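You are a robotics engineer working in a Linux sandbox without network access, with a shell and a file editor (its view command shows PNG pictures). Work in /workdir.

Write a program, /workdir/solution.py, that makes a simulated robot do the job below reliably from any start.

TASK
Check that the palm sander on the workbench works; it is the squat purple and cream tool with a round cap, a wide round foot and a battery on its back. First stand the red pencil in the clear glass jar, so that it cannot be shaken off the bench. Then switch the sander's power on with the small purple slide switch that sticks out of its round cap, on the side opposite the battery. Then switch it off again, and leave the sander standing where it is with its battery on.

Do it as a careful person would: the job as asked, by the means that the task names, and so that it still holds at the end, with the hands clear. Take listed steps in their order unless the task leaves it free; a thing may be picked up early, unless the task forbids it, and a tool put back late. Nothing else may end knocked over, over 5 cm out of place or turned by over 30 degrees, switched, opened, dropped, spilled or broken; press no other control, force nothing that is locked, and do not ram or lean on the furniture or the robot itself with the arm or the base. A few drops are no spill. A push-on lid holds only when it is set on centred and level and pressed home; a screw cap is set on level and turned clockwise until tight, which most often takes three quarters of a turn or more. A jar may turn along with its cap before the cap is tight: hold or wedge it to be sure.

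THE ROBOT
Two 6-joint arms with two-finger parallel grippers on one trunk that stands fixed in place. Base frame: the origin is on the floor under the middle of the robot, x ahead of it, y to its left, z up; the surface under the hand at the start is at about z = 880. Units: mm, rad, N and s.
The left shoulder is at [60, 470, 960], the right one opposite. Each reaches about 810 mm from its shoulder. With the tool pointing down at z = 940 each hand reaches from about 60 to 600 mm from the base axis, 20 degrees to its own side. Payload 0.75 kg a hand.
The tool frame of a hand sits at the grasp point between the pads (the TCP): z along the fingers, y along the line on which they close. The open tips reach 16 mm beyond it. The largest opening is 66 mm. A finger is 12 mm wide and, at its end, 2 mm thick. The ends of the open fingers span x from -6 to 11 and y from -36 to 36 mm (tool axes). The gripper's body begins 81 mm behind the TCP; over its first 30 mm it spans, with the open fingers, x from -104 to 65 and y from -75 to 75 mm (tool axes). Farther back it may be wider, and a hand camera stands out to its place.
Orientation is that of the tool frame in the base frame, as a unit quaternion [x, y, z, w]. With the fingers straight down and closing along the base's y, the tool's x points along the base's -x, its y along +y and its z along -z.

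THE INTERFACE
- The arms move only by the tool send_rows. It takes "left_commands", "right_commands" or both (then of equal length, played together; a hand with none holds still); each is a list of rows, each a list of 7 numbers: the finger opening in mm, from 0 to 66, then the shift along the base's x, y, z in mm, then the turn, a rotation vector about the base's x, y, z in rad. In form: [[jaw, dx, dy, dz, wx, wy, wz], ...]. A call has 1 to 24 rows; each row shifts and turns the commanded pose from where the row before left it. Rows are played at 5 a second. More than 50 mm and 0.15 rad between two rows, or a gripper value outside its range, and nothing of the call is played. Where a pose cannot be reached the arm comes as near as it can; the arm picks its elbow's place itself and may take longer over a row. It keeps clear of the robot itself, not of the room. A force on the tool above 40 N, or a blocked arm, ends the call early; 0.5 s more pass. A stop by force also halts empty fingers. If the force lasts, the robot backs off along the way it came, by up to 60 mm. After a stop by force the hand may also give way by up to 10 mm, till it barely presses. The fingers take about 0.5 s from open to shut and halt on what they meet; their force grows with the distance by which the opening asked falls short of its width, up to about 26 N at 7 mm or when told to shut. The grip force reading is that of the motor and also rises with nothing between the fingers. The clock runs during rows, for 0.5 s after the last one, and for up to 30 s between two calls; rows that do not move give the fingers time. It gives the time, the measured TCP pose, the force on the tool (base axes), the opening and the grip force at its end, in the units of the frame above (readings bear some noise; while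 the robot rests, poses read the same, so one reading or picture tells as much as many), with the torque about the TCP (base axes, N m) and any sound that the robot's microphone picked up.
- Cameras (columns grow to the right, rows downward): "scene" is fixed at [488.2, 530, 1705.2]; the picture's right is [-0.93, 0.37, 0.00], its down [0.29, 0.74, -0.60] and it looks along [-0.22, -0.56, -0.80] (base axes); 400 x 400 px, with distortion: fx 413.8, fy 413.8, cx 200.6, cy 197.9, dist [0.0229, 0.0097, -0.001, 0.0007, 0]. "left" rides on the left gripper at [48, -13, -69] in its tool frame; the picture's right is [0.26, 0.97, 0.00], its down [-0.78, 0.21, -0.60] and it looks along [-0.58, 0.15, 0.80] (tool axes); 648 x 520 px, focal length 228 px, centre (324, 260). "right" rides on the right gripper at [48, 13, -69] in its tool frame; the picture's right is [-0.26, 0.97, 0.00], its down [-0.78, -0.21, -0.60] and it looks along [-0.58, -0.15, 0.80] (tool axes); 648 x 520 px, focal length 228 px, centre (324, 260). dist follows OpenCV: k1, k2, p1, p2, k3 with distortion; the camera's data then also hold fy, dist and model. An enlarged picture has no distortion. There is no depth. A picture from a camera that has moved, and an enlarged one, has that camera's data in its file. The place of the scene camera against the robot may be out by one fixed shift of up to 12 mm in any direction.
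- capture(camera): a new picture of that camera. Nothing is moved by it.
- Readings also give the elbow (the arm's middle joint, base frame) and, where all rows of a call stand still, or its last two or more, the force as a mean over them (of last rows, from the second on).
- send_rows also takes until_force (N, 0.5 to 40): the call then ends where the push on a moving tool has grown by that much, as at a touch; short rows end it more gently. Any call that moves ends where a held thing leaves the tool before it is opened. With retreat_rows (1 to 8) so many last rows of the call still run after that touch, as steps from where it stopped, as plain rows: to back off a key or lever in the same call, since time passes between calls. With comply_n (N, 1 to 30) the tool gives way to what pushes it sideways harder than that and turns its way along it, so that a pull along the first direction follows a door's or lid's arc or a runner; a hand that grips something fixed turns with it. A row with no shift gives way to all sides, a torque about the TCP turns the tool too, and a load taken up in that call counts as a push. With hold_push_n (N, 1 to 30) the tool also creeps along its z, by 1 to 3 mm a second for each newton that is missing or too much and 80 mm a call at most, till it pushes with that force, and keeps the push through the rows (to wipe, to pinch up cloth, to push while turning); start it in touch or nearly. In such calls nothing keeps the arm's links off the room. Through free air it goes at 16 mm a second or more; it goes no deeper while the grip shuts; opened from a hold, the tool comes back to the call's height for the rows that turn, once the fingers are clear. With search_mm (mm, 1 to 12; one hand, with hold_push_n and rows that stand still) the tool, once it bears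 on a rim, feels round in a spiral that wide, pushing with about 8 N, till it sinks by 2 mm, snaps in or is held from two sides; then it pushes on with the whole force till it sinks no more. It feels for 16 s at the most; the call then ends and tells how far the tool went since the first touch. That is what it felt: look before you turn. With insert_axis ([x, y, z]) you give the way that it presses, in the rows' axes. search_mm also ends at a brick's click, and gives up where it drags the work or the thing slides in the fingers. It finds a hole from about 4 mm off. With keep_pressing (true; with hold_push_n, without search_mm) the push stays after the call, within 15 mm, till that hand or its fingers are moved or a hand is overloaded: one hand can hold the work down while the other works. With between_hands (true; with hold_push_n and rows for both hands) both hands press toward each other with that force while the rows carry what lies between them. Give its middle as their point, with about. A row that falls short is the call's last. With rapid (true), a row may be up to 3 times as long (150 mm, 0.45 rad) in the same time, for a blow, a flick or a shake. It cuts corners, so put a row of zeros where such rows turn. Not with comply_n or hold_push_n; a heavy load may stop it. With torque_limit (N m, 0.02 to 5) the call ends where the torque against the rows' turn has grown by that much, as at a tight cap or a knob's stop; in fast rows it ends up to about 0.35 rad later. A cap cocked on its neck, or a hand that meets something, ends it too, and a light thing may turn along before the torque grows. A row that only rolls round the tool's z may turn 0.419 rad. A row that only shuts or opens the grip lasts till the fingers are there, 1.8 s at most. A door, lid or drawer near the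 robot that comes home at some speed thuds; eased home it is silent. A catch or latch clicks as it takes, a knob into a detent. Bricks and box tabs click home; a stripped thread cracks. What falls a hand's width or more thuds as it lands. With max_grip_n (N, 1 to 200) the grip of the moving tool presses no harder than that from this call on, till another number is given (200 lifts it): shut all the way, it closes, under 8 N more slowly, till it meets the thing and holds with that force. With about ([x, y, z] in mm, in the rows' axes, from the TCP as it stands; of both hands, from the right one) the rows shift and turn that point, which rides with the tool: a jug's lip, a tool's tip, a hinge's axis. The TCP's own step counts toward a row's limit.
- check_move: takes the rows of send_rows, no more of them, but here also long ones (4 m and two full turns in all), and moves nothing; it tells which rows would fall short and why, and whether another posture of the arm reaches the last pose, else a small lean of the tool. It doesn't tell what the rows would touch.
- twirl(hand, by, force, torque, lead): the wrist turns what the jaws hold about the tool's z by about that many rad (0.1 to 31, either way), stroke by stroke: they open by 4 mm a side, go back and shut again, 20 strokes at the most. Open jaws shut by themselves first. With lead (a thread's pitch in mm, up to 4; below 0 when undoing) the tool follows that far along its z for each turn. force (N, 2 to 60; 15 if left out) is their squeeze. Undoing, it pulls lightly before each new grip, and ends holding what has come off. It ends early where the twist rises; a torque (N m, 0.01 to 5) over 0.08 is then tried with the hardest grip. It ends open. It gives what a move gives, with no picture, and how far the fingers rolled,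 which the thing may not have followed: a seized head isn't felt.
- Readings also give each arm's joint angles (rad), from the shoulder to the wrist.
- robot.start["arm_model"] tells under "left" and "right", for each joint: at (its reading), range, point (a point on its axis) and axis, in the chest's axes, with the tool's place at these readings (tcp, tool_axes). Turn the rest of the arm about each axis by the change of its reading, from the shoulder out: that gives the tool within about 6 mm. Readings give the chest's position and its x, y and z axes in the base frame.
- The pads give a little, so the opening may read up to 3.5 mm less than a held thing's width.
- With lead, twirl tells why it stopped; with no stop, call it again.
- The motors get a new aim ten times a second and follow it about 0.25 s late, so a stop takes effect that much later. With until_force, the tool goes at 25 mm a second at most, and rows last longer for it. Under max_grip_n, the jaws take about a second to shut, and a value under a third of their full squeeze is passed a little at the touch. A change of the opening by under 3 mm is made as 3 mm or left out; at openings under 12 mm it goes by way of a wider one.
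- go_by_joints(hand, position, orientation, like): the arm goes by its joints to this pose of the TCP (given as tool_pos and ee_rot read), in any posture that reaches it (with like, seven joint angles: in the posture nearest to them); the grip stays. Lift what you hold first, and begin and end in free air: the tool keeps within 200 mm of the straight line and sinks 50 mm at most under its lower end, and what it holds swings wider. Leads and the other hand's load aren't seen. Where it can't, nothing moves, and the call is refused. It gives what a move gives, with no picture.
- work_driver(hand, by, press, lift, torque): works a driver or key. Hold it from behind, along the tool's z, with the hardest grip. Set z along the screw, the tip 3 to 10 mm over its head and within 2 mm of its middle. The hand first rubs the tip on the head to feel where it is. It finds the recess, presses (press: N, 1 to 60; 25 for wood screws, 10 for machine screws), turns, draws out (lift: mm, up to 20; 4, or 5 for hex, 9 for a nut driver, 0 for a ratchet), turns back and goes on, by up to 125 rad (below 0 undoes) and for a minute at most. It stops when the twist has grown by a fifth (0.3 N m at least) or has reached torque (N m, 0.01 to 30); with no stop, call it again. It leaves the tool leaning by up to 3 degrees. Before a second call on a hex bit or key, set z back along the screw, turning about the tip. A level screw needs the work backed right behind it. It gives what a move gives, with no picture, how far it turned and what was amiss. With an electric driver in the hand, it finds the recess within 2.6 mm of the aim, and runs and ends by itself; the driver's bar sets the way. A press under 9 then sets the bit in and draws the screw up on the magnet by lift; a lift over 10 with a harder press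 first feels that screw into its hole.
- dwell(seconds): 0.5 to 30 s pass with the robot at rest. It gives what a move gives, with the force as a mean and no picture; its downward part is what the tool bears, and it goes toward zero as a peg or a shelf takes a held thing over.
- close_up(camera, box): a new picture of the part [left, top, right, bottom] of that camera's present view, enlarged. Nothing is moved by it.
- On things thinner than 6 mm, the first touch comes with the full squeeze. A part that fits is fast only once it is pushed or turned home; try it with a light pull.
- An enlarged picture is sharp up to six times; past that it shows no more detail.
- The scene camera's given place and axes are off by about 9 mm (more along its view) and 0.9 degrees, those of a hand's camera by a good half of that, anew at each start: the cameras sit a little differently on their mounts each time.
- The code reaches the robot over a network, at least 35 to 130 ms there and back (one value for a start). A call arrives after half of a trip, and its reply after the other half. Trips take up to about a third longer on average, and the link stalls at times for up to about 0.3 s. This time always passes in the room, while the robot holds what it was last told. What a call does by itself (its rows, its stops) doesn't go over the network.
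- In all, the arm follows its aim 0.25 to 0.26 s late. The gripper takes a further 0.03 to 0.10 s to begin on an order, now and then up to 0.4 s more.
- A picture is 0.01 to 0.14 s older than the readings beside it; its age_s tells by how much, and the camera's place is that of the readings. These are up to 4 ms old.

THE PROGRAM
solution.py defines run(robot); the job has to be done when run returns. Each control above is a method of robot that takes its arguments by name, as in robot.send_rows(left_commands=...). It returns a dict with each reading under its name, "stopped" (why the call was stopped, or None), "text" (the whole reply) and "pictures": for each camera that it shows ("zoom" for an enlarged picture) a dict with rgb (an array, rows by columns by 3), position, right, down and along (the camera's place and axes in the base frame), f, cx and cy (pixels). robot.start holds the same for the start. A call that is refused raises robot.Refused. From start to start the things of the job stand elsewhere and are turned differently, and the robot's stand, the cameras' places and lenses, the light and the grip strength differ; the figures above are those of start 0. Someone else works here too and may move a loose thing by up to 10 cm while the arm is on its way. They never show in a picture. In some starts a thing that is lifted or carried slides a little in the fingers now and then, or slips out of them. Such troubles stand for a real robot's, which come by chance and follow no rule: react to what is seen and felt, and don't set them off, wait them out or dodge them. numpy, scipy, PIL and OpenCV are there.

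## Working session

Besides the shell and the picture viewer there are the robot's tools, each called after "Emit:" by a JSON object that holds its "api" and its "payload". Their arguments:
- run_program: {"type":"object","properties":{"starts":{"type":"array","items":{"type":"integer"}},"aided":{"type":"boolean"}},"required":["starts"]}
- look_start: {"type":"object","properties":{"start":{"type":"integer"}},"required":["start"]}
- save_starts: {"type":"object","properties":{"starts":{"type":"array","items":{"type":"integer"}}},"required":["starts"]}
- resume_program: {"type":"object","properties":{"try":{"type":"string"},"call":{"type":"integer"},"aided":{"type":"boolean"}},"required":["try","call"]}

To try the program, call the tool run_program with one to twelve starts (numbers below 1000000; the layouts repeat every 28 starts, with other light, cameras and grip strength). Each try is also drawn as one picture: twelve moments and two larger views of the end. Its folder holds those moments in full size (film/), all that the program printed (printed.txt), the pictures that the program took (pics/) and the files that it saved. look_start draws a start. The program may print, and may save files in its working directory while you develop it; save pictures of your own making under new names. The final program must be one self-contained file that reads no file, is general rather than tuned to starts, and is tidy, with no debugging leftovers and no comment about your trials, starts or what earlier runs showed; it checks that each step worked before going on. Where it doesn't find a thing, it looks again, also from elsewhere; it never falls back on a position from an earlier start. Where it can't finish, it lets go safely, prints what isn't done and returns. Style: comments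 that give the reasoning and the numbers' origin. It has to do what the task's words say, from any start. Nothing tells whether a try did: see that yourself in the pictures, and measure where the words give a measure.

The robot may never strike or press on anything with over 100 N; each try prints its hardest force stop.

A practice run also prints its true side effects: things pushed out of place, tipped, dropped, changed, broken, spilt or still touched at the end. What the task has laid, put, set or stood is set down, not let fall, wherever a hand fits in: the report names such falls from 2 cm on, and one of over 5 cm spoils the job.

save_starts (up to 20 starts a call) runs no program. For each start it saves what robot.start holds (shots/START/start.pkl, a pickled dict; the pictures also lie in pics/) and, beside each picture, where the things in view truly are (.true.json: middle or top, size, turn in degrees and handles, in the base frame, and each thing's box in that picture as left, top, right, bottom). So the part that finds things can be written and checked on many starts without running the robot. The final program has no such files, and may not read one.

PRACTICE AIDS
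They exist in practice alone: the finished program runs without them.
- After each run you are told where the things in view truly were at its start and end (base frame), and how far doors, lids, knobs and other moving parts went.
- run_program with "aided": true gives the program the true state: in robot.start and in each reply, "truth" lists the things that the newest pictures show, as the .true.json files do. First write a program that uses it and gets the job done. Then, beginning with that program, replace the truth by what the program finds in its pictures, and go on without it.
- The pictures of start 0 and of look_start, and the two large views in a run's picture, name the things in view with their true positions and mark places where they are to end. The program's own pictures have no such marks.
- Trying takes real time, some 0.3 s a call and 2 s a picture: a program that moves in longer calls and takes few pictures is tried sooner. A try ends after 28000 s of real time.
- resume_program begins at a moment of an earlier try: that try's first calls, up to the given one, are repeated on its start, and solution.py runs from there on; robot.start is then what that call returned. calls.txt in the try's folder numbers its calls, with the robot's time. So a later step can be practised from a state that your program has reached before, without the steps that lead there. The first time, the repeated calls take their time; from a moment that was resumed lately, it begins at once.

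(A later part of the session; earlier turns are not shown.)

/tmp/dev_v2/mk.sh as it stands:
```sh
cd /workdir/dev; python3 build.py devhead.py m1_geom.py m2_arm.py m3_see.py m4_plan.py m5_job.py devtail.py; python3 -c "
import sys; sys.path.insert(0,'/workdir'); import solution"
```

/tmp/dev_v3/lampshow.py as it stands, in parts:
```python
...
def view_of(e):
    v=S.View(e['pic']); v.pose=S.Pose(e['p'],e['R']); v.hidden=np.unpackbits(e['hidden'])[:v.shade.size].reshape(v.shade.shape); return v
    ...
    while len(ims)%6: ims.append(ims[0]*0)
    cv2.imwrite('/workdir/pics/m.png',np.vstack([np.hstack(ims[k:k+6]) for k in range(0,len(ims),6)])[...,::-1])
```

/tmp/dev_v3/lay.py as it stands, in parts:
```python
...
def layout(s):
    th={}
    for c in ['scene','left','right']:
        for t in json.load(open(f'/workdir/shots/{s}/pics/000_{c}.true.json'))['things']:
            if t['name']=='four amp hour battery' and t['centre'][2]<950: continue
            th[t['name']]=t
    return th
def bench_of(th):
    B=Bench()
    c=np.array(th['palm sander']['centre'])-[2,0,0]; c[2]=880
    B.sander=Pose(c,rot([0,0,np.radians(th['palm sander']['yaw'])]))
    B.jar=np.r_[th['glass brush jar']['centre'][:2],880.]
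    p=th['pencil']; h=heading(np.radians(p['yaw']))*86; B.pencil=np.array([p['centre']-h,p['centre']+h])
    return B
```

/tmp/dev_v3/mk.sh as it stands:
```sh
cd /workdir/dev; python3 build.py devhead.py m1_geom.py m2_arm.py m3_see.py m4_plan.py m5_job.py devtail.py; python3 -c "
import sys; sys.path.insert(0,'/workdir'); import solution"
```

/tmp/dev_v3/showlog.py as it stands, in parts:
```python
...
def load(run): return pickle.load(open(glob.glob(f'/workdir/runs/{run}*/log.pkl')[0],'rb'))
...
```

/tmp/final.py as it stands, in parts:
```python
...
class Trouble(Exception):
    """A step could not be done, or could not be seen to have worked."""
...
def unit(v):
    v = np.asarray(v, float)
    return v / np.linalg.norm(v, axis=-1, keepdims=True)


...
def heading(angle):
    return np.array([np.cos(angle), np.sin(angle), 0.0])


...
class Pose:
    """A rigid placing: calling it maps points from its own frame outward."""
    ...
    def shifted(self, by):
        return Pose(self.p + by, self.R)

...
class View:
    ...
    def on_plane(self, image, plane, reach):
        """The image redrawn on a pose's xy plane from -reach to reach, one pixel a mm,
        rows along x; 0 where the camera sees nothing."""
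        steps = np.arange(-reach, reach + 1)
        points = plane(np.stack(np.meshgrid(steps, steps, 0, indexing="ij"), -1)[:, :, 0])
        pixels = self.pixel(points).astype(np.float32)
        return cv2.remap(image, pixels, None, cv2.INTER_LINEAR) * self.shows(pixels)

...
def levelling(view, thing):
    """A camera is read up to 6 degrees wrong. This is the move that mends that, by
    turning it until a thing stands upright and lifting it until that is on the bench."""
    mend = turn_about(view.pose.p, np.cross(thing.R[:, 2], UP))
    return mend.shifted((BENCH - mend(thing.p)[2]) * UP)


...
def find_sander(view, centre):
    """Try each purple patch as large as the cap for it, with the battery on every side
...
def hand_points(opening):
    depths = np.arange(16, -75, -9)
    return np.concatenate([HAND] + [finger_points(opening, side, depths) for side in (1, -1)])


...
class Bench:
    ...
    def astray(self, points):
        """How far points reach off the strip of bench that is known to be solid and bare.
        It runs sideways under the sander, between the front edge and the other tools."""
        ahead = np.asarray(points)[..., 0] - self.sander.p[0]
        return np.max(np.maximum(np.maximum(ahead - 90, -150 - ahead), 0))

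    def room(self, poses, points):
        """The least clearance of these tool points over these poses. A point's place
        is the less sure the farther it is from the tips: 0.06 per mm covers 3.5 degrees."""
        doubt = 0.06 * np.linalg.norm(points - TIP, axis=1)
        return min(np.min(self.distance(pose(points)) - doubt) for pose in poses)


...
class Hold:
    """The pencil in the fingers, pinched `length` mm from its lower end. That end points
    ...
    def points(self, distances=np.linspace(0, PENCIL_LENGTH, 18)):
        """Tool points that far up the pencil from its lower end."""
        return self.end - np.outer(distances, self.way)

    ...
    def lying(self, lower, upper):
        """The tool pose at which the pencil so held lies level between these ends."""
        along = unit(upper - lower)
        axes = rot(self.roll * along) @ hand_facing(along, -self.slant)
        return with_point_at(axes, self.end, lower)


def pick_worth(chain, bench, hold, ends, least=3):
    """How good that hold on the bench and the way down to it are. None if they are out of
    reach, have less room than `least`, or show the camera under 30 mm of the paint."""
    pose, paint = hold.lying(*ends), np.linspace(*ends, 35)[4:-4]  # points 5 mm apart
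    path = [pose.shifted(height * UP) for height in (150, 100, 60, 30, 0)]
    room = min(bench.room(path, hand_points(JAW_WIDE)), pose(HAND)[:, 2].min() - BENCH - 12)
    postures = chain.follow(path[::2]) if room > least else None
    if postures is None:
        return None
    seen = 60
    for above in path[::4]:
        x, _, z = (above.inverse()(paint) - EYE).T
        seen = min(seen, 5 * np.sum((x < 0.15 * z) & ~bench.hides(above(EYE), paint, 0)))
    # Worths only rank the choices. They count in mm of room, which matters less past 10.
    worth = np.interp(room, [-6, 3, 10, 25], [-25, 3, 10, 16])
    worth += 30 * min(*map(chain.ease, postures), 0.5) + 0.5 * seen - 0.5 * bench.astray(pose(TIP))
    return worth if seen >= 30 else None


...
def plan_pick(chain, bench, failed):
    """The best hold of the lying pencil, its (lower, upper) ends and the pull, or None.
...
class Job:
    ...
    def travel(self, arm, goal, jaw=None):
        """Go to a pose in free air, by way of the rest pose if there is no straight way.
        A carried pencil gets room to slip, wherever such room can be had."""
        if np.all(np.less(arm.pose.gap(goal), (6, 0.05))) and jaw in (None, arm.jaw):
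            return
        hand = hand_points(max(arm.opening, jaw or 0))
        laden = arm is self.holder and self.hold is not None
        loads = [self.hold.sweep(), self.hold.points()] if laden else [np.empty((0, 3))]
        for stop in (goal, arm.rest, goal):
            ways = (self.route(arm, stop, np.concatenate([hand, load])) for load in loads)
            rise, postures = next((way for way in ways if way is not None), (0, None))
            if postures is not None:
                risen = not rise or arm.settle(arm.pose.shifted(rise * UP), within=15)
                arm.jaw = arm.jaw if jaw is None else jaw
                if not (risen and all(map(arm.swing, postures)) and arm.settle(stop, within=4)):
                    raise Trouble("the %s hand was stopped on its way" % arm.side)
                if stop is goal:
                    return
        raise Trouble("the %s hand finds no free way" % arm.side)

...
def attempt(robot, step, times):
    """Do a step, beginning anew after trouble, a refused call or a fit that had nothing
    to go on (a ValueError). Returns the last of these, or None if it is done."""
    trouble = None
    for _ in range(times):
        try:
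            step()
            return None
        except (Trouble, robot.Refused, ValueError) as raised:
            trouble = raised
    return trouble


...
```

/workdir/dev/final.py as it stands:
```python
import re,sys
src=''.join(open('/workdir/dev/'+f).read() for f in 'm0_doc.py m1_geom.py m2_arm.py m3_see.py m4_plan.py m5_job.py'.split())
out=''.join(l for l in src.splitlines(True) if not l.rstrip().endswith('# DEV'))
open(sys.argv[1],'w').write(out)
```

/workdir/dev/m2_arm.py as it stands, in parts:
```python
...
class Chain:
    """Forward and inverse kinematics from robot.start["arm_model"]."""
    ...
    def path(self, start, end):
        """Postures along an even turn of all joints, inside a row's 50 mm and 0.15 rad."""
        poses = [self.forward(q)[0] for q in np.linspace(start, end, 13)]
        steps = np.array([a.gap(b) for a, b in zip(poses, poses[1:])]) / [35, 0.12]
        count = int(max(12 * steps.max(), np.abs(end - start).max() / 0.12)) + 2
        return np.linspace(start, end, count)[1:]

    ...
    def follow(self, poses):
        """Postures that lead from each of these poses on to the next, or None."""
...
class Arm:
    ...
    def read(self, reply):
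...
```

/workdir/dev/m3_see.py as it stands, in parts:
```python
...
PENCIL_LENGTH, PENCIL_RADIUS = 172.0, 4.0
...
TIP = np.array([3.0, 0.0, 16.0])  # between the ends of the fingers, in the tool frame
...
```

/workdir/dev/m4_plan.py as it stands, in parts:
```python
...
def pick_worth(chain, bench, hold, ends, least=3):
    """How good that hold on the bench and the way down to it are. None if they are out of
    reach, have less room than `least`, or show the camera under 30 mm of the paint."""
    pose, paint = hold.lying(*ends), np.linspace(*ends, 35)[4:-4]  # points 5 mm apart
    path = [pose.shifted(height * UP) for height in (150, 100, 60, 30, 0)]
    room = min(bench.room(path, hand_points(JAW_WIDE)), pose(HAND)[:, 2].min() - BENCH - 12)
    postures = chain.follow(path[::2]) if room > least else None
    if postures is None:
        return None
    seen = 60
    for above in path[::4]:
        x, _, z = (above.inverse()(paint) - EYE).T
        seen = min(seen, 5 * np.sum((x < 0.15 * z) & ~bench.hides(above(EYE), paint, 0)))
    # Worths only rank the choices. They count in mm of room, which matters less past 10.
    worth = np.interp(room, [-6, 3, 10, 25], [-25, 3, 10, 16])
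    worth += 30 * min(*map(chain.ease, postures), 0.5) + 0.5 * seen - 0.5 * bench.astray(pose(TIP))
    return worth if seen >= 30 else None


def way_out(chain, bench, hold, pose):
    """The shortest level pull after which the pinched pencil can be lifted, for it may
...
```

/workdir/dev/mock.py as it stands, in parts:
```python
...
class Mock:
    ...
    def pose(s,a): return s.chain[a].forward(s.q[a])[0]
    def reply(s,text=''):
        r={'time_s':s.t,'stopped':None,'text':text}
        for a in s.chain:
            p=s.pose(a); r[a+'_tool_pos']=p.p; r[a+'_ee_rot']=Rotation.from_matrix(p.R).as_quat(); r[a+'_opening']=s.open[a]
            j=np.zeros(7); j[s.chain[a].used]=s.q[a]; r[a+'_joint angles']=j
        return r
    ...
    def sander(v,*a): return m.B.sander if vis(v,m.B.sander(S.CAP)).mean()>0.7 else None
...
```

Emit:
{"api": "resume_program", "payload": {"try": "017_start140", "call": 34, "aided": true}}

```text
start 140: the program ran to its end; ended at 49 s after 2 calls; force stops 0; side effects: pencil is still touched; picture: runs/021_start140/film.png
truly, at the start (base frame, mm): pencil middle [408.0, 110.0, 884.0], turned -176.0 degrees; glass brush jar middle [456.0, 293.0, 934.0], turned 124.0 degrees; sander switch middle [445.0, -75.0, 1002.0], slid to 0.0 (shut 0.0, open 9.0); four amp hour battery middle [450.0, 45.0, 972.0], turned -90.0 degrees; palm sander middle [452.0, -30.0, 951.0], turned -90.0 degrees; medium sanding disc middle [450.0, -30.0, 881.0], turned -90.0 degrees; fourth cleat screw middle [592.0, 132.0, 909.0], slid to 8.0 (shut 0.0, open 8.0); third cleat screw middle [592.0, 184.0, 909.0], slid to 8.0 (shut 0.0, open 8.0); purple driver bit middle [605.0, -134.0, 909.0], turned to -0.0 degrees (shut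 0.0, open 360.0); second cleat screw middle [592.0, 236.0, 909.0], slid to 8.0 (shut 0.0, open 8.0); pine cleat middle [592.0, 210.0, 894.0], turned -90.0 degrees
truly, at the end (base frame, mm): pencil middle [409.0, 109.0, 918.0], turned -175.0 degrees; glass brush jar middle [373.0, 308.0, 934.0], turned 120.0 degrees; sander switch middle [445.0, -75.0, 1002.0], slid to 0.0 (shut 0.0, open 9.0); four amp hour battery middle [450.0, 45.0, 972.0], turned -90.0 degrees; palm sander middle [452.0, -30.0, 951.0], turned -90.0 degrees; medium sanding disc middle [450.0, -30.0, 881.0], turned -90.0 degrees; fourth cleat screw middle [592.0, 132.0, 909.0], slid to 8.0 (shut 0.0, open 8.0); third cleat screw middle [592.0, 184.0, 909.0], slid to 8.0 (shut 0.0, open 8.0); middle workbench drawer middle [505.0, 0.0, 737.0], slid to 0.0 (shut 0.0, open 380.0); pine cleat middle [592.0, 210.0, 894.0], turned -90.0 degrees; second cleat screw middle [592.0, 236.0, 909.0], slid to 8.0 (shut 0.0, open 8.0); first cleat screw middle [592.0, 288.0, 909.0], slid to 8.0 (shut 0.0, open 8.0); four amp hour battery middle [679.0, 38.0, 917.0], turned -90.0 degrees; purple driver bit middle [605.0, -134.0, 909.0], turned to -0.0 degrees (shut 0.0, open 360.0); purple driver trigger middle [661.0, -86.0, 911.0], slid to -0.0 (shut 0.0, open 8.0); impact driver middle [686.0, -76.0, 915.0], turned -90.0 degrees
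truly, parts that move: sander switch slides from 0 (shut) to 9 (open) mm: 0 at the start, 0 to 0 on the way, 0 at the end; fourth cleat screw slides from 0 (shut) to 8 (open) mm: 8 at the start, 8 to 8 on the way, 8 at the end; third cleat screw slides from 0 (shut) to 8 (open) mm: 8 at the start, 8 to 8 on the way, 8 at the end; purple driver bit turns from 0 (shut) to 360 (open) degrees: -0 at the start, -0 to -0 on the way, -0 at the end; second cleat screw slides from 0 (shut) to 8 (open) mm: 8 at the start, 8 to 8 on the way, 8 at the end; first cleat screw slides from 0 (shut) to 8 (open) mm: 8 at the start, 8 to 8 on the way, 8 at the end; left workbench drawer slides from 0 (shut) to 380 (open) mm: 0 at the start, 0 to 0 on the way, 0 at the end; middle workbench drawer slides from 0 (shut) to 380 (open) mm: 0 at the start, 0 to 0 on the way, 0 at the end
['time_s: 48.4', 'left_tool_pos: [329.2, 106.6, 930.1]', 'left_ee_rot: [0.993, 0.052, 0.101, -0.012]', 'left_ft_force: [-1.4, 1.7, -9.2]', 'left_moment: [-0.25, -0.22, -0.07]', 'left_opening: 6.8', 'left_finger_force: 11.1', "left joints allow a turn about the tool's z of: [1.047, -4.887]"] None
[{'name': 'pencil', 'centre': [409.0, 109.0, 918.0], 'size': [172.0, 8.0, 8.0], 'yaw': -175.0, 'tilt': 1, 'foot_top_z': [914.0, 922.0]}]
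```

Emit:
{"api": "resume_program", "payload": {"try": "017_start140", "call": 35, "aided": true}}

```text
start 140: the program ran to its end; ended at 51 s after 2 calls; force stops 0; side effects: pencil on the floor; picture: runs/022_start140/film.png
truly, at the start (base frame, mm): pencil middle [408.0, 110.0, 884.0], turned -176.0 degrees; glass brush jar middle [456.0, 293.0, 934.0], turned 124.0 degrees; sander switch middle [445.0, -75.0, 1002.0], slid to 0.0 (shut 0.0, open 9.0); four amp hour battery middle [450.0, 45.0, 972.0], turned -90.0 degrees; palm sander middle [452.0, -30.0, 951.0], turned -90.0 degrees; medium sanding disc middle [450.0, -30.0, 881.0], turned -90.0 degrees; fourth cleat screw middle [592.0, 132.0, 909.0], slid to 8.0 (shut 0.0, open 8.0); third cleat screw middle [592.0, 184.0, 909.0], slid to 8.0 (shut 0.0, open 8.0); purple driver bit middle [605.0, -134.0, 909.0], turned to -0.0 degrees (shut 0.0, open 360.0); second cleat screw middle [592.0, 236.0, 909.0], slid to 8.0 (shut 0.0, open 8.0); pine cleat middle [592.0, 210.0, 894.0], turned -90.0 degrees
truly, at the end (base frame, mm): pencil middle [190.0, 98.0, 378.0], turned 1.0 degrees; glass brush jar middle [373.0, 308.0, 934.0], turned 120.0 degrees; sander switch middle [445.0, -75.0, 1002.0], slid to 0.0 (shut 0.0, open 9.0); four amp hour battery middle [450.0, 45.0, 972.0], turned -90.0 degrees; palm sander middle [452.0, -30.0, 951.0], turned -90.0 degrees; medium sanding disc middle [450.0, -30.0, 881.0], turned -90.0 degrees; fourth cleat screw middle [592.0, 132.0, 909.0], slid to 8.0 (shut 0.0, open 8.0); third cleat screw middle [592.0, 184.0, 909.0], slid to 8.0 (shut 0.0, open 8.0); pine cleat middle [592.0, 210.0, 894.0], turned -90.0 degrees; second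 cleat screw middle [592.0, 236.0, 909.0], slid to 8.0 (shut 0.0, open 8.0); first cleat screw middle [592.0, 288.0, 909.0], slid to 8.0 (shut 0.0, open 8.0); four amp hour battery middle [679.0, 38.0, 917.0], turned -90.0 degrees; middle workbench drawer middle [505.0, 0.0, 737.0], slid to 0.0 (shut 0.0, open 380.0); purple driver bit middle [605.0, -134.0, 909.0], turned to -0.0 degrees (shut 0.0, open 360.0); purple driver trigger middle [661.0, -86.0, 911.0], slid to -0.0 (shut 0.0, open 8.0); impact driver middle [686.0, -76.0, 915.0], turned -90.0 degrees
truly, parts that move: sander switch slides from 0 (shut) to 9 (open) mm: 0 at the start, 0 to 0 on the way, 0 at the end; fourth cleat screw slides from 0 (shut) to 8 (open) mm: 8 at the start, 8 to 8 on the way, 8 at the end; third cleat screw slides from 0 (shut) to 8 (open) mm: 8 at the start, 8 to 8 on the way, 8 at the end; purple driver bit turns from 0 (shut) to 360 (open) degrees: -0 at the start, -0 to -0 on the way, -0 at the end; second cleat screw slides from 0 (shut) to 8 (open) mm: 8 at the start, 8 to 8 on the way, 8 at the end; first cleat screw slides from 0 (shut) to 8 (open) mm: 8 at the start, 8 to 8 on the way, 8 at the end; middle workbench drawer slides from 0 (shut) to 380 (open) mm: 0 at the start, 0 to 0 on the way, 0 at the end; purple driver trigger slides from 0 (shut) to 8 (open) mm: -0 at the start, -0 to -0 on the way, -0 at the end
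['time_s: 51.2', 'left_tool_pos: [332.0, 102.6, 1078.7]', 'left_ee_rot: [0.994, 0.05, 0.101, -0.009]', 'left_ft_force: [3.2, -7.0, 6.6]', 'left_moment: [0.3, 0.1, 0.09]', 'left_opening: 0.0', 'left_finger_force: 23.3', "left joints allow a turn about the tool's z of: [0.873, -5.061]", 'stopped in row 6 (left hand): the held thing left the tool; the commanded pose is now the measured one'] stopped in row 6 (left hand): the held thing left the tool; the commanded pose is now the measured one
[{'name': 'pencil', 'centre': [208.0, 98.0, 612.0], 'size': [172.0, 8.0, 8.0], 'yaw': 2.0, 'tilt': 79, 'foot_top_z': [536.0, 688.0]}]
```

```bash
cd /workdir; python3 - <<'E'
import pickle,glob
for run in sorted(glob.glob('runs/01[568]_*')):
    L=pickle.load(open(run+'/log.pkl','rb'))
    w=[(e['reply']['left_opening'],e['reply']['left_finger_force']) for e in L if e['tag']=='watch' and e['reply']['left_opening']<12]
    print(run[5:],w[:3],w[-1:])
E
cat > solution.py <<'E'
def run(robot):
    s=robot.start
    print([l for l in s['text'].split('\n') if l.startswith(('time','left_tool','left_open','left_fing','stop','heard'))])
E
```

```text
015_start111 [(5.4, 32.8), (5.4, 32.6), (5.4, 32.6)] [(5.4, 32.9)]
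015_start112 [(6.1, 25.7), (6.1, 26.3), (6.1, 26.3)] [(6.1, 26.3)]
015_start113 [(5.5, 33.1), (5.5, 32.4), (5.5, 32.4)] [(5.5, 32.9)]
015_start117 [(6.4, 16.0), (6.4, 16.3), (6.4, 16.3)] [(6.4, 16.0)]
015_start119 [(0.0, 18.9), (0.0, 18.8), (0.0, 18.6)] [(5.4, 24.0)]
015_start121 [(5.4, 32.5), (5.4, 33.3), (5.4, 33.3)] [(5.4, 33.3)]
015_start123 [(5.4, 20.9), (5.4, 21.2), (5.4, 21.2)] [(5.4, 20.4)]
015_start131 [(6.9, 8.0), (6.9, 8.6), (6.9, 8.6)] [(6.9, 8.1)]
015_start135 [(5.4, 32.9), (5.4, 32.9), (5.4, 32.9)] [(5.4, 33.0)]
016_start122 [(0.0, 23.9), (0.0, 23.8), (5.5, 30.2)] [(5.5, 30.4)]
016_start124 [(5.5, 32.9), (5.5, 33.1), (5.5, 33.1)] [(5.5, 32.9)]
016_start125 [(6.2, 18.1), (6.2, 17.3), (6.2, 17.3)] [(6.2, 18.5)]
016_start126 [(5.6, 17.3), (5.6, 17.0), (5.6, 16.3)] [(5.6, 17.0)]
016_start127 [(6.3, 18.0), (6.3, 17.9), (6.3, 17.9)] [(6.3, 18.0)]
016_start128 [(5.3, 33.0), (5.3, 32.6), (5.3, 32.6)] [(5.3, 33.1)]
016_start129 [(5.4, 21.2), (5.4, 21.8), (5.4, 21.1)] [(5.4, 21.6)]
016_start130 [(6.7, 21.8), (6.7, 22.1), (6.7, 22.1)] [(6.7, 22.0)]
016_start132 [(5.4, 33.2), (5.4, 33.0), (5.4, 33.0)] [(5.4, 33.3)]
016_start133 [(5.5, 27.9), (5.5, 28.3), (5.5, 28.3)] [(5.5, 28.3)]
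016_start134 [(6.4, 7.2), (6.4, 6.4), (6.4, 6.0)] [(6.1, 6.3)]
016_start137 [(6.2, 13.3), (6.2, 13.0), (6.2, 13.0)] [(6.2, 12.8)]
018_start140 [(6.5, 23.7), (6.5, 23.1), (6.5, 23.1)] [(6.5, 23.4)]
```

```bash
cd /workdir; grep -h -B3 -A3 "STOPPED" runs/01[0-6]_*/notes.txt | cut -c1-150 | grep -v "look\|pencil \[" | head -70
```

```text
   aside -0.86
STOPPED time_s: 41.0
left_tool_pos: [269.9, 277.7, 896.9]
left_ee_rot: [0.715, -0.663, 0.162, 0.149]
left_ft_force: [-4.1, 0.4, -0.3]
--
   slide 8.71 [] [6.6]
   slide 11.86 [] [6.6]
   slide 14.52 [] [6.6]
STOPPED time_s: 143.2
left_tool_pos: [281.1, 422.8, 1181.1]
left_ee_rot: [-0.001, 1.0, 0.004, 0.002]
left_ft_force: [-2.2, 0.7, -5.1]
--
   aside 0.23
STOPPED time_s: 49.2
left_tool_pos: [365.3, 260.5, 935.1]
left_ee_rot: [0.707, -0.672, 0.161, 0.148]
left_ft_force: [0.9, -1.8, 0.9]
--
   aside 0.99
travel left [ 457.4  145.7 1175.8] rise 150
STOPPED time_s: 77.3
left_tool_pos: [308.3, 45.6, 1050.4]
left_ee_rot: [-0.661, 0.721, -0.136, -0.159]
left_ft_force: [6.4, -9.5, 7.1]
--
travel right [ 280.  -423.1 1180. ] rise 0 1
      settle right [ 0.1 -0.7 -0.4] 0.41
travel left [ 435.2  292.5 1173.3] rise 150 1
STOPPED 84.50 [ 264.8   74.4 1069.3] stopped in row 6 (left hand): the held thing left the tool; the comman
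TROUBLE the left hand was stopped on its way
travel left [ 280.   422.9 1180. ] rise 0 1
      settle left [-3.7 -1.  -0.6] 2.61
--
   aside -0.34
travel left [ 346.1  120.6 1173.3] rise 150 1
STOPPED 62.40 [ 375.2  290.  1082.7] stopped in row 6 (left hand): the held thing left the tool; the comman
TROUBLE the left hand was stopped on its way
travel left [ 279.9  422.9 1180. ] rise 0 1
      settle left [1.9 0.7 2.1] 1.51
```

```bash
cd /workdir; grep -l "held thing left" runs/0*/notes.txt runs/0*/printed.txt 2>/dev/null; python3 - <<'E'
import pickle,glob,numpy as np
np.set_printoptions(precision=0,suppress=True)
for run in ['015_start119','016_start122']+[r[5:] for r in glob.glob('runs/01[0-4]*') if 'held thing left' in open(r+'/notes.txt').read()]:
    L=pickle.load(open('runs/'+run+'/log.pkl','rb')); last=None
    print(run,[l[:60] for l in open('runs/'+run+'/notes.txt').read().split('\n') if l.startswith(('pick','STOPPED'))])
    for k,e in enumerate(L):
        if not isinstance(e,dict): continue
        p=[t for t in e['truth'] or [] if t['name']=='pencil']
        if p:
            c=(p[0]['centre'],p[0]['yaw'],p[0].get('tilt'))
            if last is None or np.linalg.norm(np.array(c[0])-last)>15 : print('  ',k,e['tag'],e['reply']['time_s'],c,'hand',e['reply']['left_tool_pos'])
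            last=np.array(c[0])
E
```

```text
runs/013_start118/notes.txt
runs/013_start120/notes.txt
runs/015_start119/notes.txt
runs/016_start122/notes.txt
runs/013_start118/printed.txt
runs/013_start120/printed.txt
runs/022_start140/printed.txtTraceback (most recent call last):
  File "<stdin>", line 3, in <module>
FileNotFoundError: [Errno 2] No such file or directory: 'runs/010_start103/notes.txt'
```

```bash
cd /workdir; python3 - <<'E'
import pickle,glob,numpy as np
np.set_printoptions(precision=0,suppress=True)
for run in ['015_start119','016_start122','013_start118','013_start120']:
    L=pickle.load(open('runs/'+run+'/log.pkl','rb')); last=None
    print(run,[l[:60] for l in open('runs/'+run+'/notes.txt').read().split('\n') if l.startswith(('pick','STOPPED','left_tool'))])
    for k,e in enumerate(L):
        if not isinstance(e,dict): continue
        p=[t for t in e['truth'] or [] if t['name']=='pencil']
        if p:
            c=(p[0]['centre'],p[0]['yaw'],p[0].get('tilt'))
            if last is None or np.linalg.norm(np.array(c[0])-last)>15 : print('  ',k,e['tag'],e['reply']['time_s'],c,'hand',e['reply']['left_tool_pos'])
            last=np.array(c[0])
E
```

```text
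015_start119 ['pick 135 11.46 0 [0. 0. 0.]', 'pick 135 11.46 0 [0. 0. 0.]', 'STOPPED 84.50 [ 264.8   74.4 1069.3] stopped in row 6 (left ', 'pick 125 11.46 0 [0. 0. 0.]']
   0 survey 13.4 ([256.0, 88.0, 884.0], 84.0, 0) hand [292.8, 161.7, 1206.8]
   6 hover 37.0 ([254.0, 27.0, 884.0], 84.0, 0) hand [268.8, 139.5, 916.5]
   13 watch 97.2 ([250.0, 63.0, 884.0], 86.0, 36) hand [280.7, 421.9, 1181.2]
   25 watch 177.2 ([441.0, 286.0, 1125.0], 88.0, 90) hand [436.9, 293.1, 1162.8]
   29 watch 193.5 ([443.0, 284.0, 1053.0], -99.0, 90) hand [437.4, 292.8, 1160.7]
   31 watch 202.9 ([444.0, 285.0, 978.0], 102.0, 90) hand [436.2, 288.0, 1089.7]
   33 watch 212.1 ([445.0, 267.0, 969.0], -86.0, 93) hand [434.2, 291.9, 1013.1]
016_start122 ['pick 135 11.46 0 [0. 0. 0.]', 'pick 135 11.46 0 [0. 0. 0.]', 'STOPPED 62.40 [ 375.2  290.  1082.7] stopped in row 6 (left ', 'pick 135 11.46 0 [0. 0. 0.]']
   0 survey 13.5 ([345.0, 311.0, 884.0], 43.0, 0) hand [291.8, 159.9, 1207.8]
   6 hover 35.2 ([409.0, 339.0, 884.0], 42.0, 0) hand [303.9, 260.0, 916.9]
   13 watch 75.0 ([398.0, 309.0, 884.0], 47.0, 54) hand [281.3, 423.9, 1181.8]
   21 watch 142.9 ([338.0, 113.0, 1108.0], 36.0, 91) hand [346.5, 122.2, 1174.8]
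   23 watch 149.5 ([346.0, 117.0, 1045.0], -6.0, 90) hand [346.0, 122.4, 1176.9]
   25 watch 159.8 ([347.0, 117.0, 979.0], -9.0, 90) hand [355.7, 125.0, 1107.5]
   27 watch 170.4 ([328.0, 121.0, 969.0], 168.0, 90) hand [355.9, 124.3, 1039.8]
013_start118 ['pick 135 25.00', 'STOPPED time_s: 49.2', 'left_tool_pos: [365.3, 260.5, 935.1]', 'pick 135 25.00']
   0 survey 13.5 ([362.0, 208.0, 884.0], -88.0, 0) hand [292.0, 160.3, 1207.7]
   14 watch 111.3 ([289.0, 161.0, 1115.0], 97.0, 87) hand [295.6, 168.4, 1175.5]
   16 watch 117.9 ([290.0, 154.0, 1056.0], 154.0, 90) hand [295.2, 168.5, 1175.9]
   18 watch 127.6 ([289.0, 155.0, 990.0], 163.0, 90) hand [301.0, 162.5, 1114.5]
   20 watch 137.0 ([305.0, 165.0, 968.0], -153.0, 100) hand [299.4, 164.1, 1047.9]
013_start120 ['pick 135 25.00', 'pick 135 25.00', 'STOPPED time_s: 77.3', 'left_tool_pos: [308.3, 45.6, 1050.4]', 'pick 125 15.00']
   0 survey 11.9 ([317.0, 53.0, 884.0], 86.0, 0) hand [292.2, 157.6, 1205.9]
   5 hover 33.3 ([305.0, -16.0, 884.0], 87.0, 0) hand [320.3, 116.3, 915.2]
   11 survey 91.2 ([315.0, 11.0, 884.0], 84.0, 54) hand [292.8, 160.5, 1207.4]
   16 watch 133.7 ([454.0, 133.0, 1116.0], 33.0, 90) hand [457.6, 146.9, 1166.0]
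   18 watch 137.3 ([462.0, 140.0, 1044.0], -66.0, 88) hand [457.9, 146.8, 1166.4]
   20 watch 144.4 ([460.0, 143.0, 975.0], -31.0, 89) hand [466.5, 151.2, 1093.5]
   22 watch 152.1 ([465.0, 124.0, 968.0], -67.0, 75) hand [464.1, 156.6, 1024.2]
```

```bash
cd /workdir/dev; sh mk.sh; cat lay.py | head -30; python3 - <<'E'
import pickle,numpy as np,cv2
from lampshow import *
L=pickle.load(open('/workdir/runs/018_start140/log.pkl','rb')); v=view_of(L[0])
c=np.array([420,120,880.]); sd=S.find_sander(v,c); mend=S.levelling(v,sd); v.pose=mend@v.pose; print((mend@sd).p)
im=np.dstack([v.on_plane(np.ascontiguousarray(v.rgb[...,k]),S.Pose(c),330) for k in range(3)]).astype(np.uint8).copy()
for x in range(150,750,50):
    cv2.line(im,(0,x-420+330),(20,x-420+330),(255,255,0),1); cv2.putText(im,str(x),(22,x-420+334),0,0.4,(255,255,0),1)
cv2.imwrite('/workdir/pics/m.png',im[...,::-1])
E
```

```text
import json
def layout(s):
    th={}
    for c in ['scene','left','right']:
        for t in json.load(open(f'/workdir/shots/{s}/pics/000_{c}.true.json'))['things']:
            if t['name']=='four amp hour battery' and t['centre'][2]<950: continue
            th[t['name']]=t
    return th
def bench_of(th):
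    B=Bench()
    c=np.array(th['palm sander']['centre'])-[2,0,0]; c[2]=880
    B.sander=Pose(c,rot([0,0,np.radians(th['palm sander']['yaw'])]))
    B.jar=np.r_[th['glass brush jar']['centre'][:2],880.]
    p=th['pencil']; h=heading(np.radians(p['yaw']))*86; B.pencil=np.array([p['centre']-h,p['centre']+h])
    return B
[449.20584856 -13.55230396 880.        ]
```

View /workdir/pics/m.png

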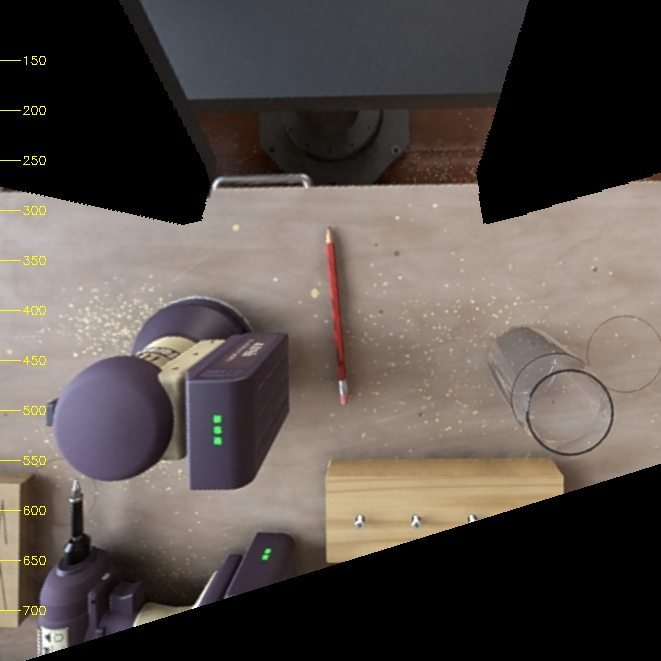

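```bash
cd /workdir/dev; cat t_pick2.py | head -40; cat > t_edge.py <<'E'
import sys,pickle,numpy as np
sys.path.insert(0,'/workdir')
from solution import *
import solution as S
exec(open('lay.py').read())
np.set_printoptions(precision=0,suppress=True,linewidth=200)
start=pickle.load(open('/workdir/shots/0/start.pkl','rb')); ch=Chain(start,'left')
for lay in range(28):
    B=bench_of(layout(lay)); edge=B.sander.p[0]-172
    hold,ends,pull=plan_pick(ch,B,[]); pose=hold.lying(*ends); u=unit(ends[1]-ends[0])
    other=max([(pick_worth(ch,B,Hold(l,s,roll=r),ends[::-1]) or -99)-25*abs(s-.2)-35*abs(r)-.1*abs(l-135) for l in (155,145,135,125) for s in (.4,.2,0) for r in (0,-.2,.2)])
    print(lay,'len',hold.length,'slant',hold.slant,'roll',hold.roll,'pull',pull[:2],'pinch-edge %.0f'%(pose(Hold.PINCH)[0]+pull[0]-edge),'ux %.2f'%u[0],'worth %.0f'%(pick_worth(ch,B,hold,ends,-6)-25*abs(hold.slant-.2)-35*abs(hold.roll)-.1*abs(hold.length-135)),'other %.0f'%other)
E
OMP_NUM_THREADS=1 python3 t_edge.py
```

```text
from mock import *
import itertools
np.set_printoptions(precision=0,suppress=True,linewidth=200)
rng=np.random.default_rng(int(sys.argv[1])); n=0; bad=0; tiers=[0,0]; T=0
for l in range(28):
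    C=S.Chain(pickle.load(open(f'/workdir/shots/{l}/start.pkl','rb')),'left'); B=bench_of(layout(l)); e0=B.pencil.copy()
    for k in range(14):
        e=e0+rng.uniform(60,100)*heading(rng.uniform(0,7)); pts=np.linspace(*e,30)
        if B.distance(pts).min()<5 or pts[:,0].min()<B.sander.p[0]-170: continue
        B.pencil=e; t=time.time(); P=S.plan_pick(C,B,[]); T=max(T,time.time()-t); n+=1
        if P is None: bad+=1; print(l,'NONE rel',(e-B.sander.p)[:,:2].ravel(),'jar rel',(B.jar-B.sander.p)[:2],'sander',B.sander.p[:2],flush=True)
        else: tiers[int(P[0].length<120)]+=1
print(n,bad,tiers,T)
0 len 155 slant 0.2 roll 0 pull [0. 0.] pinch-edge 61 ux -1.00 worth 58 other -99
1 len 135 slant 0.2 roll 0 pull [0. 0.] pinch-edge 49 ux -0.34 worth 54 other 34
2 len 135 slant 0.2 roll 0 pull [0. 0.] pinch-edge 60 ux -0.98 worth 61 other 58
3 len 135 slant 0.2 roll 0 pull [0. 0.] pinch-edge 54 ux -0.03 worth 59 other 43
4 len 155 slant 0.2 roll 0 pull [0. 0.] pinch-edge 35 ux 0.09 worth 55 other 54
5 len 135 slant 0.2 roll 0 pull [0. 0.] pinch-edge 152 ux 0.83 worth 57 other 51
6 len 135 slant 0.2 roll 0 pull [0. 0.] pinch-edge 132 ux -0.03 worth 61 other -99
7 len 135 slant 0.2 roll 0 pull [0. 0.] pinch-edge 33 ux 0.10 worth 61 other 56
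8 len 135 slant 0.2 roll 0 pull [0. 0.] pinch-edge 42 ux 0.07 worth 56 other 48
9 len 135 slant 0.2 roll 0 pull [0. 0.] pinch-edge 19 ux -0.81 worth 60 other 38
10 len 135 slant 0.2 roll 0 pull [0. 0.] pinch-edge 103 ux 0.73 worth 61 other 61
11 len 125 slant 0.2 roll 0 pull [0. 0.] pinch-edge 53 ux -0.16 worth 60 other -99
12 len 135 slant 0.2 roll 0 pull [0. 0.] pinch-edge 64 ux -0.59 worth 54 other -99
13 len 135 slant 0.0 roll 0 pull [0. 0.] pinch-edge 24 ux -0.24 worth 55 other 37
14 len 135 slant 0.2 roll 0 pull [0. 0.] pinch-edge 50 ux 0.00 worth 61 other 47
15 len 135 slant 0.2 roll 0 pull [0. 0.] pinch-edge 79 ux -0.09 worth 61 other -99
16 len 135 slant 0.2 roll 0 pull [0. 0.] pinch-edge 42 ux 0.19 worth 61 other 47
17 len 135 slant 0.2 roll 0 pull [0. 0.] pinch-edge 169 ux 0.54 worth 61 other 38
18 len 135 slant 0.2 roll 0 pull [0. 0.] pinch-edge 17 ux -0.41 worth 58 other 57
19 len 125 slant 0.2 roll -0.2 pull [-13.   7.] pinch-edge 183 ux 0.81 worth 40 other -99
20 len 125 slant 0.2 roll 0 pull [0. 0.] pinch-edge 23 ux -0.47 worth 60 other 36
21 len 125 slant 0.2 roll 0 pull [0. 0.] pinch-edge 22 ux -0.52 worth 60 other 42
22 len 135 slant 0.2 roll 0 pull [0. 0.] pinch-edge 52 ux -0.59 worth 61 other 61
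23 len 125 slant 0.2 roll 0 pull [-13.   7.] pinch-edge 170 ux 0.52 worth 57 other -99
24 len 135 slant 0.2 roll 0 pull [0. 0.] pinch-edge 31 ux -0.56 worth 61 other 61
25 len 125 slant 0.0 roll 0 pull [0. 0.] pinch-edge 95 ux -0.24 worth 53 other -99
26 len 135 slant 0.2 roll 0 pull [0. 0.] pinch-edge 49 ux -0.09 worth 60 other 35
27 len 135 slant 0.2 roll 0 pull [0. 0.] pinch-edge 59 ux 0.41 worth 61 other 48
```

```bash
cd /workdir/dev; cat > t_edge2.py <<'E'
import sys,pickle,numpy as np
sys.path.insert(0,'/workdir')
from solution import *
exec(open('lay.py').read())
np.set_printoptions(precision=0,suppress=True,linewidth=200)
start=pickle.load(open('/workdir/shots/0/start.pkl','rb')); ch=Chain(start,'left')
for lay in range(28):
    B=bench_of(layout(lay)); edge=B.sander.p[0]-172
    hold,ends,pull=plan_pick(ch,B,[]); pose=hold.lying(*ends); u=unit(ends[1]-ends[0])
    hand,pencil=hand_points(8),hold.points(); both=np.r_[hand,pencil]; out=[]
    r0=B.room([pose],both)
    for h in (0,28):
      best=None
      for far in (0,30,45,70,100):
        for a in np.radians(np.arange(-60,61,30)):
            p=far*heading(a); path=[pose.shifted(s*p+h*UP) for s in (.25,.5,.75)]; up=[pose.shifted(p+(h+z)*UP) for z in (0,35,70,110,150)]
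            if far and not(B.room(path,both)>min(r0-1,25) and B.room(up,both)>25 and B.astray(up[0](pencil))<=B.astray(pose(pencil))+1 and ch.follow([pose]+up[::4]) is not None): continue
            d=min(pose(Hold.PINCH)[0]+p[0]-edge+min(0,-70*u[0])*0,999)
            c=max(0,80+60*max(-u[0],0)-d)+0.2*far
            if best is None or c<best[0]: best=(c,p[:2],round(d))
      out.append(best[1:])
    print(lay,'pinch-edge %.0f'%(pose(Hold.PINCH)[0]-edge),'ux %.2f'%u[0],'room %.0f'%r0,out)
E
OMP_NUM_THREADS=1 python3 t_edge2.py | sed 's/array//g'
```

```text
0 pinch-edge 61 ux -1.00 room 23 [(([35., 61.]), 96), (([35., 61.]), 96)]
1 pinch-edge 49 ux -0.34 room 43 [(([ 0., -0.]), 49), (([ 0., -0.]), 49)]
2 pinch-edge 60 ux -0.98 room 103 [(([70.,  0.]), 130), (([70.,  0.]), 130)]
3 pinch-edge 54 ux -0.03 room 22 [(([ 0., -0.]), 54), (([ 0., -0.]), 54)]
4 pinch-edge 35 ux 0.09 room 15 [(([50., 87.]), 85), (([50., 87.]), 85)]
5 pinch-edge 152 ux 0.83 room 40 [(([ 0., -0.]), 152), (([ 0., -0.]), 152)]
6 pinch-edge 132 ux -0.03 room 31 [(([ 0., -0.]), 132), (([ 0., -0.]), 132)]
7 pinch-edge 33 ux 0.10 room 54 [(([45.,  0.]), 78), (([45.,  0.]), 78)]
8 pinch-edge 42 ux 0.07 room 13 [(([ 0., -0.]), 42), (([ 0., -0.]), 42)]
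9 pinch-edge 19 ux -0.81 room 24 [(([50., 87.]), 69), (([50., 87.]), 69)]
10 pinch-edge 103 ux 0.73 room 107 [(([ 0., -0.]), 103), (([ 0., -0.]), 103)]
11 pinch-edge 53 ux -0.16 room 30 [(([ 0., -0.]), 53), (([ 0., -0.]), 53)]
12 pinch-edge 64 ux -0.59 room 52 [(([ 61., -35.]), 125), (([ 61., -35.]), 125)]
13 pinch-edge 24 ux -0.24 room 54 [(([30.,  0.]), 54), (([30.,  0.]), 54)]
14 pinch-edge 50 ux 0.00 room 41 [(([26., 15.]), 76), (([26., 15.]), 76)]
15 pinch-edge 79 ux -0.09 room 36 [(([ 0., -0.]), 79), (([ 0., -0.]), 79)]
16 pinch-edge 42 ux 0.19 room 55 [(([39., 22.]), 81), (([39., 22.]), 81)]
17 pinch-edge 169 ux 0.54 room 40 [(([ 0., -0.]), 169), (([ 0., -0.]), 169)]
18 pinch-edge 17 ux -0.41 room 24 [(([ 15., -26.]), 32), (([ 15., -26.]), 32)]
19 pinch-edge 196 ux 0.81 room 3 [(([ 0., -0.]), 196), (([ 0., -0.]), 196)]
20 pinch-edge 23 ux -0.47 room 40 [(([23., 39.]), 45), (([23., 39.]), 45)]
21 pinch-edge 22 ux -0.52 room 40 [(([23., 39.]), 44), (([23., 39.]), 44)]
22 pinch-edge 52 ux -0.59 room 59 [(([50., 87.]), 102), (([50., 87.]), 102)]
23 pinch-edge 183 ux 0.52 room 19 [(([ 0., -0.]), 183), (([ 0., -0.]), 183)]
24 pinch-edge 31 ux -0.56 room 72 [(([87., 50.]), 117), (([87., 50.]), 117)]
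25 pinch-edge 95 ux -0.24 room 19 [(([ 0., -0.]), 95), (([ 0., -0.]), 95)]
26 pinch-edge 49 ux -0.09 room 24 [(([ 0., -0.]), 49), (([ 0., -0.]), 49)]
27 pinch-edge 59 ux 0.41 room 26 [(([ 0., -0.]), 59), (([ 0., -0.]), 59)]
```

```bash
cd /workdir/dev; python3 - <<'E'
s=open('m4_plan.py').read()
a='''    worth += 30 * min(*map(chain.ease, postures), 0.5) + 0.5 * seen - 0.5 * bench.astray(pose(TIP))
'''
b='''    worth += 30 * min(*map(chain.ease, postures), 0.5) + 0.5 * seen - 0.5 * bench.astray(pose(TIP))
    # A pencil that came loose would swing about the pinch and might fly on past it by
    # half its length; better that there is bench on that side than its edge.
    worth -= 0.2 * bench.astray(pose(hold.points([hold.length + PENCIL_LENGTH / 2])))
'''
assert s.count(a)==1
open('m4_plan.py','w').write(s.replace(a,b))
E
sh mk.sh; OMP_NUM_THREADS=1 python3 t_edge.py; (OMP_NUM_THREADS=1 timeout 500 python3 mock.py calm 1 > /tmp/c0.txt 2>&1;OMP_NUM_THREADS=1 timeout 500 python3 mock.py calm 0 >> /tmp/c0.txt 2>&1 ) & OMP_NUM_THREADS=1 timeout 500 python3 mock.py mc 400 440 > /tmp/c1.txt 2>&1; wait; cut -c1-150 /tmp/c0.txt | grep -v "\[\] \[\]"; grep "FAIL\|HIT\|Trace" /tmp/c1.txt | cut -c1-200; grep -c "^ok" /tmp/c0.txt /tmp/c1.txt
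```

```text
0 len 125 slant 0.2 roll 0.2 pull [0. 0.] pinch-edge 91 ux -1.00 worth 50 other -99
1 len 135 slant 0.2 roll 0 pull [0. 0.] pinch-edge 49 ux -0.34 worth 54 other 34
2 len 135 slant 0.2 roll 0 pull [0. 0.] pinch-edge 156 ux 0.98 worth 58 other 53
3 len 135 slant 0.2 roll 0 pull [0. 0.] pinch-edge 54 ux -0.03 worth 59 other 43
4 len 155 slant 0.2 roll 0 pull [0. 0.] pinch-edge 35 ux 0.09 worth 55 other 53
5 len 135 slant 0.2 roll 0 pull [0. 0.] pinch-edge 152 ux 0.83 worth 57 other 47
6 len 135 slant 0.2 roll 0 pull [0. 0.] pinch-edge 132 ux -0.03 worth 61 other -99
7 len 135 slant 0.2 roll 0 pull [0. 0.] pinch-edge 33 ux 0.10 worth 61 other 54
8 len 135 slant 0.2 roll 0 pull [0. 0.] pinch-edge 42 ux 0.07 worth 56 other 48
9 len 125 slant 0.2 roll 0 pull [0. 0.] pinch-edge 27 ux -0.81 worth 47 other 38
10 len 135 slant 0.2 roll 0 pull [0. 0.] pinch-edge 103 ux 0.73 worth 61 other 51
11 len 125 slant 0.2 roll 0 pull [0. 0.] pinch-edge 53 ux -0.16 worth 60 other -99
12 len 135 slant 0.2 roll 0 pull [0. 0.] pinch-edge 64 ux -0.59 worth 52 other -99
13 len 135 slant 0.0 roll 0 pull [0. 0.] pinch-edge 24 ux -0.24 worth 52 other 37
14 len 135 slant 0.2 roll 0 pull [0. 0.] pinch-edge 50 ux 0.00 worth 61 other 47
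15 len 135 slant 0.2 roll 0 pull [0. 0.] pinch-edge 79 ux -0.09 worth 61 other -99
16 len 135 slant 0.2 roll 0 pull [0. 0.] pinch-edge 42 ux 0.19 worth 61 other 44
17 len 135 slant 0.2 roll 0 pull [0. 0.] pinch-edge 169 ux 0.54 worth 61 other 38
18 len 155 slant 0.2 roll 0 pull [0. 0.] pinch-edge 65 ux 0.41 worth 57 other 50
19 len 125 slant 0.2 roll -0.2 pull [-13.   7.] pinch-edge 183 ux 0.81 worth 40 other -99
20 len 125 slant 0.2 roll 0 pull [0. 0.] pinch-edge 23 ux -0.47 worth 52 other 36
21 len 125 slant 0.2 roll 0 pull [0. 0.] pinch-edge 22 ux -0.52 worth 51 other 42
22 len 135 slant 0.2 roll 0 pull [0. 0.] pinch-edge 110 ux 0.59 worth 61 other 57
23 len 125 slant 0.2 roll 0 pull [-13.   7.] pinch-edge 170 ux 0.52 worth 57 other -99
24 len 135 slant 0.2 roll 0 pull [0. 0.] pinch-edge 85 ux 0.56 worth 61 other 53
25 len 125 slant 0.0 roll 0 pull [0. 0.] pinch-edge 95 ux -0.24 worth 53 other -99
26 len 135 slant 0.2 roll 0 pull [0. 0.] pinch-edge 49 ux -0.09 worth 60 other 35
27 len 135 slant 0.2 roll 0 pull [0. 0.] pinch-edge 59 ux 0.41 worth 61 other 41
ok  26 418 t 148 cpu 2 ['slip 0.85', 'HIT pencil-bench'] []
/tmp/c0.txt:28
/tmp/c1.txt:40
```

```bash
cd /workdir/dev; python3 - <<'E'
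s=open('m4_plan.py').read()
a=s[s.index("    # A pencil that came loose"):s.index("    return worth if seen >= 30")]
b='''    # A pencil that came loose would swing about the pinch and fly on past its upper end
    # by some 50 mm; better that there is bench on that side than the bench's edge.
    worth -= 0.2 * bench.astray(pose(hold.points([PENCIL_LENGTH + 50])))
'''
open('m4_plan.py','w').write(s.replace(a,b))
E
sh mk.sh; OMP_NUM_THREADS=1 python3 t_edge.py | cut -c1-75 | awk '$1==0||$1==2||$1==9||$1==18||$1==22||$1==24||$1==20||$1==21'; (OMP_NUM_THREADS=1 timeout 500 python3 mock.py calm 1 > /tmp/c0.txt 2>&1;OMP_NUM_THREADS=1 timeout 500 python3 mock.py calm 0 >> /tmp/c0.txt 2>&1 ) & OMP_NUM_THREADS=1 timeout 500 python3 mock.py mc 440 480 > /tmp/c1.txt 2>&1; wait; cut -c1-150 /tmp/c0.txt | grep -v "\[\] \[\]"; grep "FAIL\|HIT\|Trace" /tmp/c1.txt | cut -c1-200; grep -c "^ok" /tmp/c0.txt /tmp/c1.txt; python3 final.py final_2.py; python3 unused.py final_2.py; cp final_2.py ../solution.py; awk 'length>100' ../solution.py
```

```text
0 len 155 slant 0.2 roll 0 pull [0. 0.] pinch-edge 61 ux -1.00 worth 53 oth
2 len 135 slant 0.2 roll 0 pull [0. 0.] pinch-edge 156 ux 0.98 worth 58 oth
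9 len 135 slant 0.2 roll 0 pull [0. 0.] pinch-edge 19 ux -0.81 worth 45 oth
18 len 155 slant 0.2 roll 0 pull [0. 0.] pinch-edge 65 ux 0.41 worth 57 oth
20 len 125 slant 0.2 roll 0 pull [0. 0.] pinch-edge 23 ux -0.47 worth 51 ot
21 len 125 slant 0.2 roll 0 pull [0. 0.] pinch-edge 22 ux -0.52 worth 50 ot
22 len 135 slant 0.2 roll 0 pull [0. 0.] pinch-edge 110 ux 0.59 worth 61 ot
24 len 135 slant 0.2 roll 0 pull [0. 0.] pinch-edge 85 ux 0.56 worth 61 oth
/tmp/c0.txt:28
/tmp/c1.txt:40
undefined []
```

```bash
cd /workdir/dev; python3 - <<'E'
s=open('m5_job.py').read()
a='''                    raise Trouble("the %s hand was stopped on its way" % arm.side)
'''
b='''                    why = arm.reply["stopped"] or "something is in the way"
                    raise Trouble("the %s hand did not arrive: %s" % (arm.side, why))
'''
assert s.count(a)==1; s=s.replace(a,b)
a='''            trouble = raised
'''
b='''            trouble = raised
            print("Setback: %s." % trouble)
'''
assert s.count(a)==1; s=s.replace(a,b)
open('m5_job.py','w').write(s)
E
sh mk.sh; OMP_NUM_THREADS=1 python3 mock.py mc 301 304 | cut -c1-170;  python3 final.py final_2.py; python3 unused.py final_2.py; cp final_2.py ../solution.py; awk 'length>100' ../solution.py; tail -32 ../solution.py
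```

```text
Setback: the pencil is no longer where it lay.
Setback: the pencil is not in the fingers.
ok  21 301 t 190 cpu 3 ['nudge', 'slip-out', 'drop 44'] ['the pencil is no longer where it lay', 'the pencil is not in the fingers']
ok  22 302 t 139 cpu 2 [] []
Setback: the pencil is no longer where it lay.
ok  23 303 t 174 cpu 3 ['nudge'] ['the pencil is no longer where it lay']
undefined []
        for arm in self.arms:
            self.travel(arm, arm.rest)


def attempt(robot, step, times):
    """Do a step, beginning anew after trouble, a refused call or a fit that had nothing
    to go on (a ValueError). Returns the last of these, or None if it is done."""
    trouble = None
    for _ in range(times):
        try:
            step()
            return None
        except (Trouble, robot.Refused, ValueError) as raised:
            trouble = raised
            print("Setback: %s." % trouble)
    return trouble


def run(robot):
    job = Job(robot)
    steps = [("stand the pencil in the jar", job.stand_pencil),
             ("switch the sander on", lambda: job.set_power(True)),
             ("switch the sander off", lambda: job.set_power(False))]
    for number, (_, step) in enumerate(steps):
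        trouble = attempt(robot, step, 10)
        if trouble is not None:
            print("Not done: %s (%s)." % ("; ".join(name for name, _ in steps[number:]), trouble))
            attempt(robot, job.leave_safe, 2)
            break
    trouble = attempt(robot, job.withdraw, 2)
    if trouble is not None:
        print("Not done: draw the hands back (%s)." % trouble)
```

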